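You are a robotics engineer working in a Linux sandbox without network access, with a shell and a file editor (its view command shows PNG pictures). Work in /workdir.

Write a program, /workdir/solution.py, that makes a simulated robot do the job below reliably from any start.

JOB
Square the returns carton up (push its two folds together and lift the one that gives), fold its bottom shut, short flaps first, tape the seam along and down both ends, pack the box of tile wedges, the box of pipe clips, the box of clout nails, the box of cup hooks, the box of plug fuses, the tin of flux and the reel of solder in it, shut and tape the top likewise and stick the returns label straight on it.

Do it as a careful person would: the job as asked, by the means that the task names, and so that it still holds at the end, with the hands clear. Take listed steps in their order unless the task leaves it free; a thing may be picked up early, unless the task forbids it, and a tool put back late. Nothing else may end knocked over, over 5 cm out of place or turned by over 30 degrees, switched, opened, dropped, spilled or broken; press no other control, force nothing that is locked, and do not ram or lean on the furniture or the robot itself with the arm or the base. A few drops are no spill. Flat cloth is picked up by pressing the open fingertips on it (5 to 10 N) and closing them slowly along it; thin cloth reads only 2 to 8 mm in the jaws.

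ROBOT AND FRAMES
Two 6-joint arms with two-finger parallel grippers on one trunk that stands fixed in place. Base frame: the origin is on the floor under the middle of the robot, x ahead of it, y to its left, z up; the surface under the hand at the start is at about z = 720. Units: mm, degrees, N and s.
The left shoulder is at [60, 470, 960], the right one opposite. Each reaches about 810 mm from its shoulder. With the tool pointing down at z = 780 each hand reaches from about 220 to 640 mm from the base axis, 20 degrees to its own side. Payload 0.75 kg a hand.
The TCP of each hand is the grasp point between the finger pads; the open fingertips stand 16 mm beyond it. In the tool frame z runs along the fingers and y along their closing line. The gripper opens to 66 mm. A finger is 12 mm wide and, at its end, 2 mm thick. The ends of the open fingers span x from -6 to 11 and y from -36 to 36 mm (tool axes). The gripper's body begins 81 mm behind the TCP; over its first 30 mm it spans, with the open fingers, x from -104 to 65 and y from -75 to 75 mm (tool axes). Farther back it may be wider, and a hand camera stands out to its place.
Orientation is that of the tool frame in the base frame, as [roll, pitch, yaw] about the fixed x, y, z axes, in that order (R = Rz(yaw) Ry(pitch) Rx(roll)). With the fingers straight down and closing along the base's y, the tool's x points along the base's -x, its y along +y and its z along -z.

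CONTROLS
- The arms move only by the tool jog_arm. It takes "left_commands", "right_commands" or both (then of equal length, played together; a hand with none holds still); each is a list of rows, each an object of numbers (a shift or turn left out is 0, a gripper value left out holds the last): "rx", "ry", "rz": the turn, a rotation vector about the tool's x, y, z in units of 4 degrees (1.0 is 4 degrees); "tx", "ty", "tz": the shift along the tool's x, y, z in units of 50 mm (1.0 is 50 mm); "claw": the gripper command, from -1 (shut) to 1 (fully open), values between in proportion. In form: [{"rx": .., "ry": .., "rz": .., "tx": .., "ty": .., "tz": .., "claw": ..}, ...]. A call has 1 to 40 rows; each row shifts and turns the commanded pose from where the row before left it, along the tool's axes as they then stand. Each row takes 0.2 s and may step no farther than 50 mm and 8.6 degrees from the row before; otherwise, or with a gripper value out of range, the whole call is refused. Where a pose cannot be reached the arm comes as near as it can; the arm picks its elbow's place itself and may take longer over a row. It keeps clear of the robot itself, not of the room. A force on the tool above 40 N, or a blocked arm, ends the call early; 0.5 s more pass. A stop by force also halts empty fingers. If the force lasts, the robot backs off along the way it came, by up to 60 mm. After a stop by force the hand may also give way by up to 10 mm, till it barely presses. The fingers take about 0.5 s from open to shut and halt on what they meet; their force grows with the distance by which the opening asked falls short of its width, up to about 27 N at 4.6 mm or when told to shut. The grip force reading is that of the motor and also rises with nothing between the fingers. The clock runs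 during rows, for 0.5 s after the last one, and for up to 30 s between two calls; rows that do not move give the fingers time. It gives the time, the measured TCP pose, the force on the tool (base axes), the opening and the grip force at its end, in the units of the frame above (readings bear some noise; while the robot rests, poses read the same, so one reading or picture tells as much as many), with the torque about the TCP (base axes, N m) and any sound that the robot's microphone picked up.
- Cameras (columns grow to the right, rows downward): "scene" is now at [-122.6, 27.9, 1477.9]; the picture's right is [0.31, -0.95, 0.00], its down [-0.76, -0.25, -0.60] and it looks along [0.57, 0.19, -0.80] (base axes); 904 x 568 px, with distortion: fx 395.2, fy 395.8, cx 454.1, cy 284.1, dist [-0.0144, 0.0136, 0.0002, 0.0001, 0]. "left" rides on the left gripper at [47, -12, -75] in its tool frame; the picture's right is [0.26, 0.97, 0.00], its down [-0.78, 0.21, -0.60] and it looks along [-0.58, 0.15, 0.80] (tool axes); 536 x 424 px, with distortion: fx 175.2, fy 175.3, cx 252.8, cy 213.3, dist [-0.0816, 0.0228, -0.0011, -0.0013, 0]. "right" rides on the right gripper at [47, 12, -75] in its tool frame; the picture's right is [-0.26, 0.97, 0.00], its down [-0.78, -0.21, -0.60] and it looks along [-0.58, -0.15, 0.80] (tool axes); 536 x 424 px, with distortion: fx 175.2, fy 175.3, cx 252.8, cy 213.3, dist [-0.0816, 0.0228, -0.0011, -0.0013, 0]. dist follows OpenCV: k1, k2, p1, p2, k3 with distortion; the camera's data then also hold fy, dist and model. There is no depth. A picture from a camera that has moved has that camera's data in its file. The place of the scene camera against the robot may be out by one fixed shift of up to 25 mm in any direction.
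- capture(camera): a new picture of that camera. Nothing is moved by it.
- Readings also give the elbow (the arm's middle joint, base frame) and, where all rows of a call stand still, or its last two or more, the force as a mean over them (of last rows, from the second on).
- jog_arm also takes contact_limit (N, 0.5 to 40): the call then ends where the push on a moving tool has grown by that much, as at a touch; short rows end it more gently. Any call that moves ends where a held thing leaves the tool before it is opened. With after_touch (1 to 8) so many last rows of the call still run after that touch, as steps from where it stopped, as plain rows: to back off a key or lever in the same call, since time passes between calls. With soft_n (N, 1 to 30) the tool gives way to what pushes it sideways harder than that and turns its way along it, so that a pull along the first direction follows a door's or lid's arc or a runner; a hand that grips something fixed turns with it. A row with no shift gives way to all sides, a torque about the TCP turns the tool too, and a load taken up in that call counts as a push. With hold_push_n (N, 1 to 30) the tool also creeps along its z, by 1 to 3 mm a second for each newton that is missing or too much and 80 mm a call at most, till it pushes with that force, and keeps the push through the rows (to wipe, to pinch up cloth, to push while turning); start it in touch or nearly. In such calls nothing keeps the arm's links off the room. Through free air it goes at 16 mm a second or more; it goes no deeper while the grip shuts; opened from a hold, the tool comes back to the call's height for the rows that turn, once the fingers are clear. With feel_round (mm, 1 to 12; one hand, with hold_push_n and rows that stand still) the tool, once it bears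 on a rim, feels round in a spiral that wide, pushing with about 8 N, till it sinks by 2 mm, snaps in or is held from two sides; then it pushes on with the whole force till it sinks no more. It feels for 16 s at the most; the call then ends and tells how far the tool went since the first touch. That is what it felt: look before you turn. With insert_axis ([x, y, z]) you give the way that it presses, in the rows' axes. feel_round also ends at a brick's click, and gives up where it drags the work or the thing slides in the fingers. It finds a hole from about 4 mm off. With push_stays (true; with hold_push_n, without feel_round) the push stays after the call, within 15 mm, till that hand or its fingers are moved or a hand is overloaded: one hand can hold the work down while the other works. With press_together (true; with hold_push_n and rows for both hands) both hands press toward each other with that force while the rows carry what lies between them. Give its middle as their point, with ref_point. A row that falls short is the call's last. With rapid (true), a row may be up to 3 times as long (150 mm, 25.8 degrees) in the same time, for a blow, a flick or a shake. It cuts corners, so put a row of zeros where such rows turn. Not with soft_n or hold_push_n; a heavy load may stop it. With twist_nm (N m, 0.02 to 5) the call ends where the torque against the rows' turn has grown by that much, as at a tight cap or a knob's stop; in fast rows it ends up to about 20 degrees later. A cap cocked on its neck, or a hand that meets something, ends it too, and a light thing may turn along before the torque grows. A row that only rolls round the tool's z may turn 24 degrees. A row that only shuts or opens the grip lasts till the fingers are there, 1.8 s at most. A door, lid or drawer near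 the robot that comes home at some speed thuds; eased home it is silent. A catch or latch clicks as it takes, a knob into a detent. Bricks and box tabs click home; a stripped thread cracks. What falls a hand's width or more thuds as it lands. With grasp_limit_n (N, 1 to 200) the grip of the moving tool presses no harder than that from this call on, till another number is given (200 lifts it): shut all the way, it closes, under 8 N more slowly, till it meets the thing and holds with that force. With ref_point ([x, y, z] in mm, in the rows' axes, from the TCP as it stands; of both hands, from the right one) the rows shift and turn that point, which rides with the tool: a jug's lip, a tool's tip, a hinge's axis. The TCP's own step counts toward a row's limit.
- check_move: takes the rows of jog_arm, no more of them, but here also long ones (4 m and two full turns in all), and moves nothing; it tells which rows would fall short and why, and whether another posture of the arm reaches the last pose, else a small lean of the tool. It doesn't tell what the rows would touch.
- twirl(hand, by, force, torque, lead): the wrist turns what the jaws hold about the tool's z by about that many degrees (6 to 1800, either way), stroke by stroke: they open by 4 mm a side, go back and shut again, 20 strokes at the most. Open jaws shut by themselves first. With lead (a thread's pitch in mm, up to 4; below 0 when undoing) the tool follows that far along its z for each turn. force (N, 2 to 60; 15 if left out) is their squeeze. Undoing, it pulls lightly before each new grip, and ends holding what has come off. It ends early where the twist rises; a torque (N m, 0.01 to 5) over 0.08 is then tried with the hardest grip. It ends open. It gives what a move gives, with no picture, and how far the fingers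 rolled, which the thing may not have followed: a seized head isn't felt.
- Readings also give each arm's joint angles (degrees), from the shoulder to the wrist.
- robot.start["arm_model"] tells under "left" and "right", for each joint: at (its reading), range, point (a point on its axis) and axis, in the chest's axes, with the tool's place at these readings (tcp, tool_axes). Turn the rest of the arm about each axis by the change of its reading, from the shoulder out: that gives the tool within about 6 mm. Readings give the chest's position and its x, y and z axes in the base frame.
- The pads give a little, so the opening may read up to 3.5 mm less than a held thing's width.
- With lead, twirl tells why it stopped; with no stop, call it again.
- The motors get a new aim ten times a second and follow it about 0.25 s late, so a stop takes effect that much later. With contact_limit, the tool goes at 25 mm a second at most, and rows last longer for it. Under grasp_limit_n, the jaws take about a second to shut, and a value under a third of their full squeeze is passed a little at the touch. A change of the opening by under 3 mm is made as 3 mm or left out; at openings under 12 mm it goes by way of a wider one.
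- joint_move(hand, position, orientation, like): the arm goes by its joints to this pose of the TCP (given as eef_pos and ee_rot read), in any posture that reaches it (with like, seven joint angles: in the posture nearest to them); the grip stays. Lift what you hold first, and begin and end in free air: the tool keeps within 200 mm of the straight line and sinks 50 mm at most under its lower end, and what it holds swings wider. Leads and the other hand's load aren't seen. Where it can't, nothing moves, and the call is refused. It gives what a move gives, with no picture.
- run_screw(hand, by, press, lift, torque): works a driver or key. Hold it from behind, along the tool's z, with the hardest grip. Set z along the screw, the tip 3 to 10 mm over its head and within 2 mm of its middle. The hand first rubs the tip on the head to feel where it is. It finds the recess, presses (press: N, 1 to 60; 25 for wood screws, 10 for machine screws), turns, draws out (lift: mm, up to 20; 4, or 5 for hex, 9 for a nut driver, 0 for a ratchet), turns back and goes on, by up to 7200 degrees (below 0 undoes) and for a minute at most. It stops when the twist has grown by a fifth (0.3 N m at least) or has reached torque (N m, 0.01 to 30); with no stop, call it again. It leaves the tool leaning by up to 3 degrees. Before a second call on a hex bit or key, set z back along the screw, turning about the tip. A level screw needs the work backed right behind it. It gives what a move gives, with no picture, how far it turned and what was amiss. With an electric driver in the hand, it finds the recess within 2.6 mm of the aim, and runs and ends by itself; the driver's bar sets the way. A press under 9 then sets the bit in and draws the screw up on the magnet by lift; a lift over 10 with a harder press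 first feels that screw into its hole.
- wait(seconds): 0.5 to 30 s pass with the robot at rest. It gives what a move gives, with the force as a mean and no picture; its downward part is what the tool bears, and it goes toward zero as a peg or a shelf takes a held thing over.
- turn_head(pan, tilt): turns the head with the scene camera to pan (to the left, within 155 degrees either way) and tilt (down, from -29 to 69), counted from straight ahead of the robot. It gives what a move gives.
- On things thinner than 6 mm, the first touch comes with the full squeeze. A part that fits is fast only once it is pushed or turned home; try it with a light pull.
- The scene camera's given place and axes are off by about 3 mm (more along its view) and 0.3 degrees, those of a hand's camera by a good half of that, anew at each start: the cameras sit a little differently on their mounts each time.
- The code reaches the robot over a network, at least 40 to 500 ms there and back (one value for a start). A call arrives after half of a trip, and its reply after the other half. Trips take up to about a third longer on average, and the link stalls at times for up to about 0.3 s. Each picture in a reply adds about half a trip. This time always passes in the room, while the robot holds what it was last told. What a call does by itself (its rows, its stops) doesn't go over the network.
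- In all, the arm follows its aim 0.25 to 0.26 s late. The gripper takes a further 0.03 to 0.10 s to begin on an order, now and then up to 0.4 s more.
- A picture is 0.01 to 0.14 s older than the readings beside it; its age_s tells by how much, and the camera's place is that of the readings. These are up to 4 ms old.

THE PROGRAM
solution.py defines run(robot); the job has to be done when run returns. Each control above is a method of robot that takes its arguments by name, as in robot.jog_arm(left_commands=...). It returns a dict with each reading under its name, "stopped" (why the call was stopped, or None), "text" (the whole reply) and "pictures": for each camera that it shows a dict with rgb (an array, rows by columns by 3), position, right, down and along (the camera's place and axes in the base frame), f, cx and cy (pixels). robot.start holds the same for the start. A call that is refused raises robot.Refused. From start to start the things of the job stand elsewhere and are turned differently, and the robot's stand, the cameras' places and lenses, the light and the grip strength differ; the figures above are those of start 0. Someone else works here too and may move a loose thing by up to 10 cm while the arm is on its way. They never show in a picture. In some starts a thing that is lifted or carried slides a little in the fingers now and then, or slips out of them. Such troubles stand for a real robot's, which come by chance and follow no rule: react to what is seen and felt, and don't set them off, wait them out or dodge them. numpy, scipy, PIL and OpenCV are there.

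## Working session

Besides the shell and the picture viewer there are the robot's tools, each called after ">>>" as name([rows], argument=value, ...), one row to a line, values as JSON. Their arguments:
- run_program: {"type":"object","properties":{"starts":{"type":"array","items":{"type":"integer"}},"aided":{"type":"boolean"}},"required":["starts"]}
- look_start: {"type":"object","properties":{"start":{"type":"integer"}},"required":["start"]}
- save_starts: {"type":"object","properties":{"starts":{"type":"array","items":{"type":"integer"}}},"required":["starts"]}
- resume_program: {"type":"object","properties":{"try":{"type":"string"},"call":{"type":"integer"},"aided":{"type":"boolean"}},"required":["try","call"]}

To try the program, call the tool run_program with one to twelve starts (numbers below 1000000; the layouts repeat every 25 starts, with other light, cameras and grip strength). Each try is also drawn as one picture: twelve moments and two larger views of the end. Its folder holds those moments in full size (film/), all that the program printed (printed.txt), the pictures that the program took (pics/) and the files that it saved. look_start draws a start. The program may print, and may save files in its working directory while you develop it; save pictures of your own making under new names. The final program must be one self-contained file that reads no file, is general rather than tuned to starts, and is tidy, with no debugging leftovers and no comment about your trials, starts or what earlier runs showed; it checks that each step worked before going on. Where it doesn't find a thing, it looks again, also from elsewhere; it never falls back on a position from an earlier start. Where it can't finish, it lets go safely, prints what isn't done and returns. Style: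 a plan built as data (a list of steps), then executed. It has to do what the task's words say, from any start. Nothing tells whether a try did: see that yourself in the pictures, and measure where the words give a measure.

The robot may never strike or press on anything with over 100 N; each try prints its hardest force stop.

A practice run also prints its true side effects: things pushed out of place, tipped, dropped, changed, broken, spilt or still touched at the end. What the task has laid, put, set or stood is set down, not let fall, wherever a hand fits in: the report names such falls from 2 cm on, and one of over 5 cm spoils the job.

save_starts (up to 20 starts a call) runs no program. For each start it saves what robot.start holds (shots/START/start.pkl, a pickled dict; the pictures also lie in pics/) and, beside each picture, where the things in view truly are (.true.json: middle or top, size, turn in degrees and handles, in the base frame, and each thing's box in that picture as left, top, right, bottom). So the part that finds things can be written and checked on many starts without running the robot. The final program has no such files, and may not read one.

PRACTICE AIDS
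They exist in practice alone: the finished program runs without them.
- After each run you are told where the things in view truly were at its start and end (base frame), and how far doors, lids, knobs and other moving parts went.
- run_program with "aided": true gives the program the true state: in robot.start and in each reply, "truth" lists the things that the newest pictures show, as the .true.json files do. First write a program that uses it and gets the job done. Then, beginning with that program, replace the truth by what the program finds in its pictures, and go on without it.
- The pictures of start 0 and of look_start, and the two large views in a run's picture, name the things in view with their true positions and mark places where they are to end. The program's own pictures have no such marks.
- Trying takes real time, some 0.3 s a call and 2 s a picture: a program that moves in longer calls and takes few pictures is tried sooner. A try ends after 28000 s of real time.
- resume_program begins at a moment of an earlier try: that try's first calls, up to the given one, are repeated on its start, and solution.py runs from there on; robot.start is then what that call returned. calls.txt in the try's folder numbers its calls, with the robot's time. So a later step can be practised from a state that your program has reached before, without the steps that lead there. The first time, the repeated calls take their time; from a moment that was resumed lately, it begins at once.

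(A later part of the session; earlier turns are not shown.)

```bash
cd /workdir; cat src/e_carton.py
```

```text
# ---------------------------------------------------------------- the carton

HALF_LENGTH, HALF_WIDTH, BOARD, FLAP = 122.0, 87.0, 4.0, 86.0
BOTTOM_UP, UPRIGHT = 189.0, 105.0
NEAR, FAR, LEFT, RIGHT = 0, 180, -90, 90
SHORT, LONG = (NEAR, FAR), (LEFT, RIGHT)
HALF_TUBE = 137.0


class Tube:
    """The carton lying open-ended on a long wall. Its pose lies under that wall's middle, with x away from the robot.

    The short walls rise by an angle from the right: 0 is flat and 90 square."""

    def __init__(self, pose, angle):
        self.pose, self.angle = pose, angle

    def hull(self):
        c, s = cos_sin(self.angle)
        return block(self.pose, (-HALF_TUBE, -122 - 170 * max(c, 0), 0), (HALF_TUBE, 122 - 170 * min(c, 0), 10 + 168 * s))


class Carton:
    """The standing carton. Its pose lies on the table under its middle, with x along the seam and toward the robot.

    An upper flap is named by the heading of its wall in those axes. Its fold is 0 upright and 90 shut."""

    def __init__(self, pose, top):
        self.pose, self.top = pose, top
        self.folds = dict.fromkeys(SHORT + LONG, 0.0)

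    def hinge(self, flap):
        """Axes in the middle of a flap's crease: x outward, z up."""
        out, height = (HALF_LENGTH, self.top - 6) if flap in SHORT else (HALF_WIDTH, self.top - 2)
        return self.pose @ Pose(rot_z(flap) @ vec(out, 0, height), rot_z(flap))

    def flap(self, flap, fold):
        """Axes of a folded flap: x out of its outer face, z from the crease to its edge."""
        return self.hinge(flap) @ turned(rot_y(-fold))

    def flap_block(self, flap, fold=None):
        half = HALF_WIDTH - 4 if flap in SHORT else HALF_LENGTH - 1
        return block(self.flap(flap, self.folds[flap] if fold is None else fold), (-2, -half, 0), (2, half, FLAP))

    def walls(self):
        return [block(self.hinge(flap), (-2, -half, -self.top), (2, half, 0))
                for flaps, half in ((SHORT, HALF_WIDTH), (LONG, HALF_LENGTH)) for flap in flaps]

    def blocks(self, but=()):
        return self.walls() + [self.flap_block(flap) for flap in self.folds if flap not in but]

    def body(self, above=0):
        return block(self.pose, (-HALF_LENGTH - 2, -HALF_WIDTH - 2, 0), (HALF_LENGTH + 2, HALF_WIDTH + 2, self.top + above))

    def hull(self):
        return self.body(max(FLAP * max(cos_sin(fold)[0], 0) for fold in self.folds.values()))
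```

View /workdir/w/m.jpg

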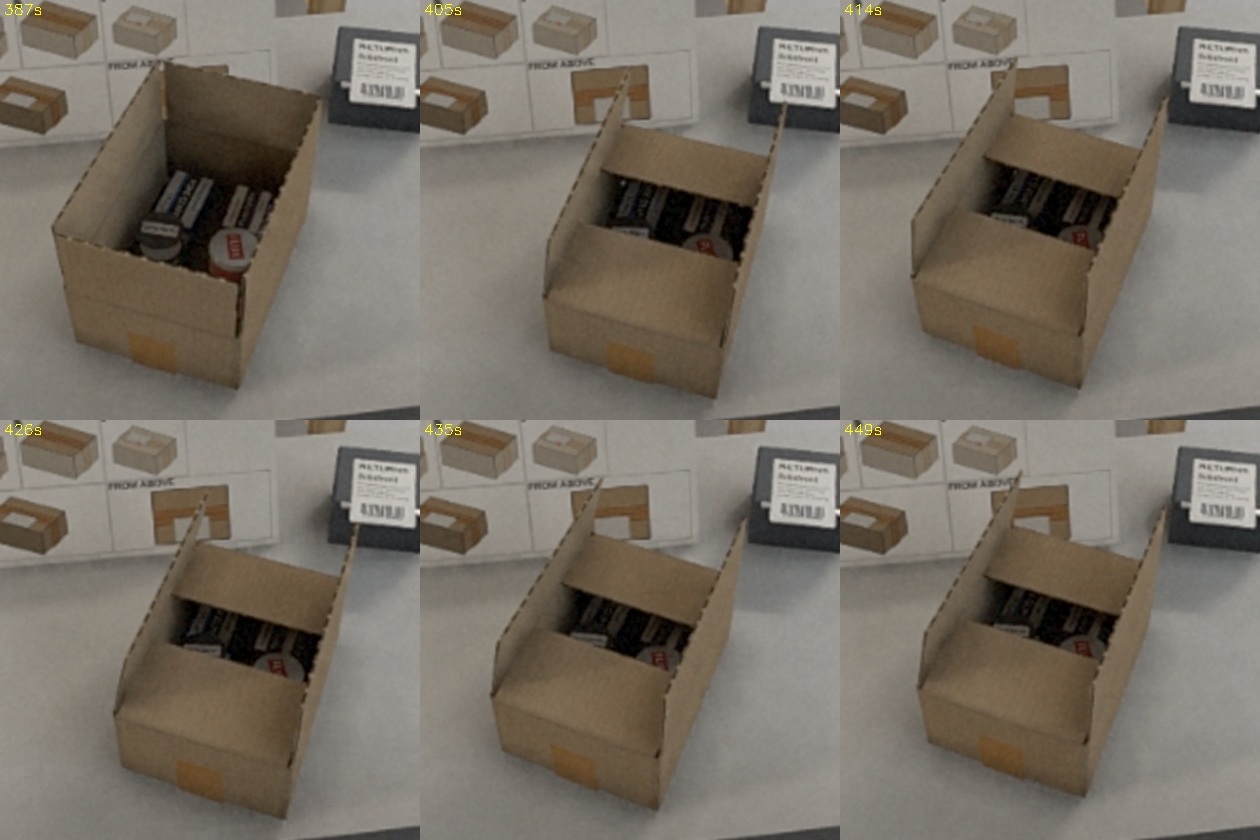

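```bash
cd /workdir; for r in 113 115; do for d in runs/${r}_start*; do s=${d#*start}; echo "$r:$s $(V=zzz W=190 w/lg.sh $r:$s 16 | grep -m3 fold_short_flaps | tail -n 1 | cut -c1-110) | $(V=zzz W=190 w/lg.sh $r:$s 16 | grep -m1 fold_long_flap | cut -c20-70)"; done; done; cat w/lg.sh; grep -n "" runs/115_start264/texts.txt | sed -n 1,5p | cut -c1-600
```

```text
113:185 352 fold_short_flaps L 343,-10,804 e 3,5,1 F 7,-8,1 R 475,-125,819 e -13,7,-12 r3 F -8,1,12 | L 481,-28,838 e 9,8,-1 r2 F 4,-4,17
113:200 354 fold_short_flaps L 336,-13,802 e -1,4,-1 F 7,-7,0 R 474,-127,819 e -11,6,-12 r2 F -9,2,10 | L 476,-34,838 e 8,4,-1 r2 F 3,-4,17
113:211 328 fold_short_flaps L 335,-17,804 e -1,2,1 F 7,-8,1 R 471,-129,820 e -12,6,-11 r3 F -7,2,9 | L 472,-39,838 e 5,0,-1 F 2,-4,17
113:212 345 fold_short_flaps L 332,-10,802 e 1,3,-1 F 5,-8,1 R 465,-123,820 e -13,7,-11 r2 F -8,0,11 | L 473,-27,839 e 10,7,0 F 0,4,23
113:214 340 fold_short_flaps L 337,-14,800 e -2,0,-3 F 6,-8,0 R 476,-126,819 e -11,5,-12 r2 F -10,0,9 | L 478,-33,838 e 8,3,-1 r2 F 3,-3,18
113:216 459 fold_short_flaps L 335,-14,803 e -1,2,0 F 7,-8,1 R 474,-122,820 e -11,9,-11 r2 F -15,-3,13 | L 475,-32,839 e 6,4,0 r2 F 3,-3,18
113:217 318 fold_short_flaps L 337,-17,805 e 1,1,2 F 7,-8,1 R 471,-129,818 e -12,6,-13 r2 F -6,2,7 | L 475,-39,839 e 7,1,0 r2 F 2,-3,19
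113:219 367 fold_short_flaps L 334,-14,795 e -1,2,-8 F 7,-6,0 R 472,-124,821 e -12,9,-10 r2 F -10,0,10 | L 478,-34,840 e 11,3,1 r3 F 4,-5,18
113:224 381 fold_short_flaps L 336,-18,801 e -1,-1,-2 F 7,-9,2 R 470,-124,819 e -13,10,-12 r3 F -9,2,12 | L 491,-14,862 e 36,18,23 r5 F 8,4,34
113:243 330 fold_short_flaps L 329,-10,800 e 1,3,-3 F 4,-5,1 R 463,-122,820 e -13,6,-11 r2 F -9,0,10 | L 465,-27,843 e 12,3,4 r2 F 1,-4,20
113:245 328 fold_short_flaps L 335,-16,799 e 0,1,-4 F 7,-8,0 R 470,-128,818 e -13,6,-13 r3 F -12,-2,11 | L 475,-38,840 e 8,0,1 r2 F 2,-5,18
113:248 365 fold_short_flaps L 337,-16,802 e 1,2,-1 F 8,-8,2 R 471,-125,818 e -13,8,-12 r2 F -10,-1,8 | L 481,-31,840 e 13,6,1 r2 F 3,-4,17
115:253 385 fold_short_flaps L 336,-17,800 e -1,2,-3 F 7,-8,2 R 469,-128,818 e -13,9,-13 r2 F -9,1,10 | L 477,-37,840 e 9,4,1 r2 F 3,-4,17
115:260 359 fold_short_flaps L 335,-18,799 e -1,1,-4 F 6,-8,0 R 470,-132,817 e -13,5,-14 r3 F -10,0,9 | L 475,-39,839 e 8,2,0 r2 F 2,-3,17
115:261 337 fold_short_flaps L 331,-19,799 e -1,-2,-4 F 6,-8,1 R 467,-125,818 e -14,7,-13 r2 F -8,2,8 | L 469,-35,837 e 5,2,-2 F 5,-2,24
115:262 369 fold_short_flaps L 332,-3,798 e 0,7,-5 F 5,-8,1 R 468,-120,819 e -12,6,-12 r2 F -9,0,12 | L 470,-23,839 e 7,8,0 F 4,-3,22
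115:263 356 fold_short_flaps L 334,-9,800 e -1,7,-3 F 7,-8,1 R 468,-125,818 e -14,9,-13 r3 F -4,2,7 | L 475,-32,839 e 8,6,0 r2 F 4,-5,17
115:264 394 fold_short_flaps L 343,-12,808 e 6,4,5 F 8,-9,0 R 472,-126,818 e -13,6,-13 r2 F -11,0,12 | L 498,7,802 e 30,44,-37 r5 F -1,12,4
115:265 352 fold_short_flaps L 329,-13,801 e -3,4,-2 F 6,-6,1 R 463,-130,817 e -16,4,-14 r3 F -9,0,9 | L 468,-36,838 e 4,3,-1 r2 F 3,-4,16
115:266 351 fold_short_flaps L 334,-12,797 e -1,3,-6 F 7,-8,0 R 472,-121,819 e -12,8,-12 r2 F -6,2,14 | L 476,-33,839 e 9,1,0 r2 F 4,-4,17
115:267 402 fold_short_flaps L 336,-17,803 e 0,-1,0 F 6,-7,1 R 471,-126,816 e -13,7,-14 r2 F -9,0,6 | L 478,-35,840 e 9,2,1 r2 F 4,-4,18
115:268 384 fold_short_flaps L 325,-10,799 e -3,2,-4 F 7,-8,0 R 465,-123,820 e -11,6,-11 r2 F -9,0,11 | L 462,-30,843 e 9,1,3 r2 F 0,-3,19
115:269 424 fold_short_flaps L 333,-14,806 e -1,1,3 F 8,-7,1 R 472,-124,820 e -11,7,-10 r2 F -12,-3,11 | L 473,-28,839 e 6,7,0 r2 F 4,0,22
115:294 398 fold_short_flaps L 334,-14,796 e -2,2,-7 F 5,-7,0 R 473,-125,822 e -11,8,-9 r2 F -8,1,9 | L 471,-36,840 e 3,1,1 F 2,-4,17
#!/bin/bash
# lg.sh RUN[:START] [STEP]
IFS=: read a b <<< "$1"
R=$(ls -d /workdir/runs/$(printf %03d $a)_start${b:-*} | tail -1)
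sed -E 's/ (bbf|btf|fbf|ftf|lbf|ltf|rbf|rtf)=-?[01]\b//g; s/ w0//g; s/ r[01] / /g; s/ t0//; s/  +/ /g; s/; the commanded pose.*//' $R/log.txt | awk -v s="$2" '/^== /{on=($2==s)} s==""||on' | grep -v "${V:-travel\|feel_t\|back_out\|grip [LR]\|^ \[[0-9]*[slr]\]$}" | cut -c1-${W:-170}
1:1 turn_head {'stopped': None, 'text': 't: 1.3\nleft_eef_pos: [311.9, 165.6, 1059.3]\nleft_ee_rot: [179.4, -0.5, 179.7]\nleft_contact_force: [0.1, -0.8, 0.1]\nleft_torque: [0.02, 0.01, 0.0]\nleft_gripper_width: 65.9\nleft_grasp_force: 0.1\nleft_joint angles: [50.4, 7.5, 0.0, 80.7, 0.0, 92.6, 50.1]\nleft_elbow: [123.2, 394.0, 1250.1]\nright_eef_pos: [339.9, -91.8, 1000.9]\nright_ee_rot: [-179.3, -0.5, -179.8]\nright_contact_force: [0.4, 1.4, 0.8]\nright_torque: [-0.09, 0.06, -0.01]\nright_gripper_width: 65.9\nright_grasp_force: 0.0\nright_joint angles: [53.5, 23.5, 0.0, 68.6, 0.0, 88.8, 53.2]\
2:2 jog_arm {'stopped': None, 'text': "t: 3.7\nleft_eef_pos: [314.4, 473.4, 1054.5]\nleft_ee_rot: [-179.3, 0.0, -179.9]\nleft_contact_force: [2.5, 0.6, 0.7]\nleft_torque: [-0.04, 0.1, 0.02]\nleft_gripper_width: 65.9\nleft_grasp_force: 0.1\nleft_joint angles: [-1.3, -19.8, 0.0, 111.4, 0.7, 88.5, -1.3]\nleft_elbow: [14.0, 468.9, 1262.1]\nright_eef_pos: [339.9, -91.8, 1000.8]\nright_ee_rot: [-179.3, -0.5, -179.8]\nright_contact_force: [0.5, 1.1, -0.3]\nright_torque: [-0.09, 0.04, -0.03]\nright_gripper_width: 65.9\nright_grasp_force: 0.0\nright_joint angles: [53.5, 23.4, 0.0, 68.7, 0.0, 88.8, 53.2
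3:3 joint_move {'stopped': None, 'text': 't: 4.5\nleft_eef_pos: [312.4, 470.5, 1050.9]\nleft_ee_rot: [-179.6, -0.4, -180.0]\nleft_contact_force: [2.2, -0.5, 1.9]\nleft_torque: [0.0, 0.14, -0.02]\nleft_gripper_width: 65.9\nleft_grasp_force: 0.1\nleft_joint angles: [-0.5, -19.9, 0.0, 112.1, 0.4, 88.2, -0.5]\nleft_elbow: [14.0, 470.1, 1262.0]\nright_eef_pos: [339.9, -91.8, 1000.8]\nright_ee_rot: [-179.3, -0.5, -179.8]\nright_contact_force: [1.3, 0.9, 1.4]\nright_torque: [-0.07, 0.02, -0.01]\nright_gripper_width: 65.9\nright_grasp_force: 0.1\nright_joint angles: [53.5, 23.4, 0.0, 68.7, 0.0, 88.8, 
4:4 jog_arm {'stopped': None, 'text': "t: 7.5\nleft_eef_pos: [311.8, 470.8, 1049.0]\nleft_ee_rot: [-179.9, -0.4, 179.9]\nleft_contact_force: [2.4, 0.7, 1.3]\nleft_torque: [-0.02, 0.07, -0.01]\nleft_gripper_width: 65.9\nleft_grasp_force: 0.1\nleft_joint angles: [-0.3, -19.9, 0.0, 112.5, 0.1, 87.9, -0.4]\nleft_elbow: [14.0, 470.1, 1262.0]\nright_eef_pos: [312.8, -470.8, 1050.7]\nright_ee_rot: [179.3, -0.1, -179.9]\nright_contact_force: [2.8, 0.9, 1.6]\nright_torque: [-0.01, 0.07, 0.02]\nright_gripper_width: 65.9\nright_grasp_force: 0.0\nright_joint angles: [-0.8, -20.0, 0.0, 112.3, 0.7, 87.8, -1
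5:5 joint_move {'stopped': None, 'text': 't: 8.3\nleft_eef_pos: [311.8, 470.8, 1049.0]\nleft_ee_rot: [-179.9, -0.4, 179.9]\nleft_contact_force: [1.8, 0.3, 1.0]\nleft_torque: [-0.02, 0.08, 0.0]\nleft_gripper_width: 65.9\nleft_grasp_force: 0.0\nleft_joint angles: [-0.3, -19.9, 0.0, 112.5, 0.1, 87.9, -0.4]\nleft_elbow: [14.0, 470.1, 1262.0]\nright_eef_pos: [312.2, -471.3, 1049.5]\nright_ee_rot: [179.7, -0.2, -179.9]\nright_contact_force: [2.8, 0.3, 2.3]\nright_torque: [0.03, 0.08, 0.0]\nright_gripper_width: 65.9\nright_grasp_force: 0.1\nright_joint angles: [-0.5, -20.0, 0.0, 112.5, 0.3, 87.7, -0.
```

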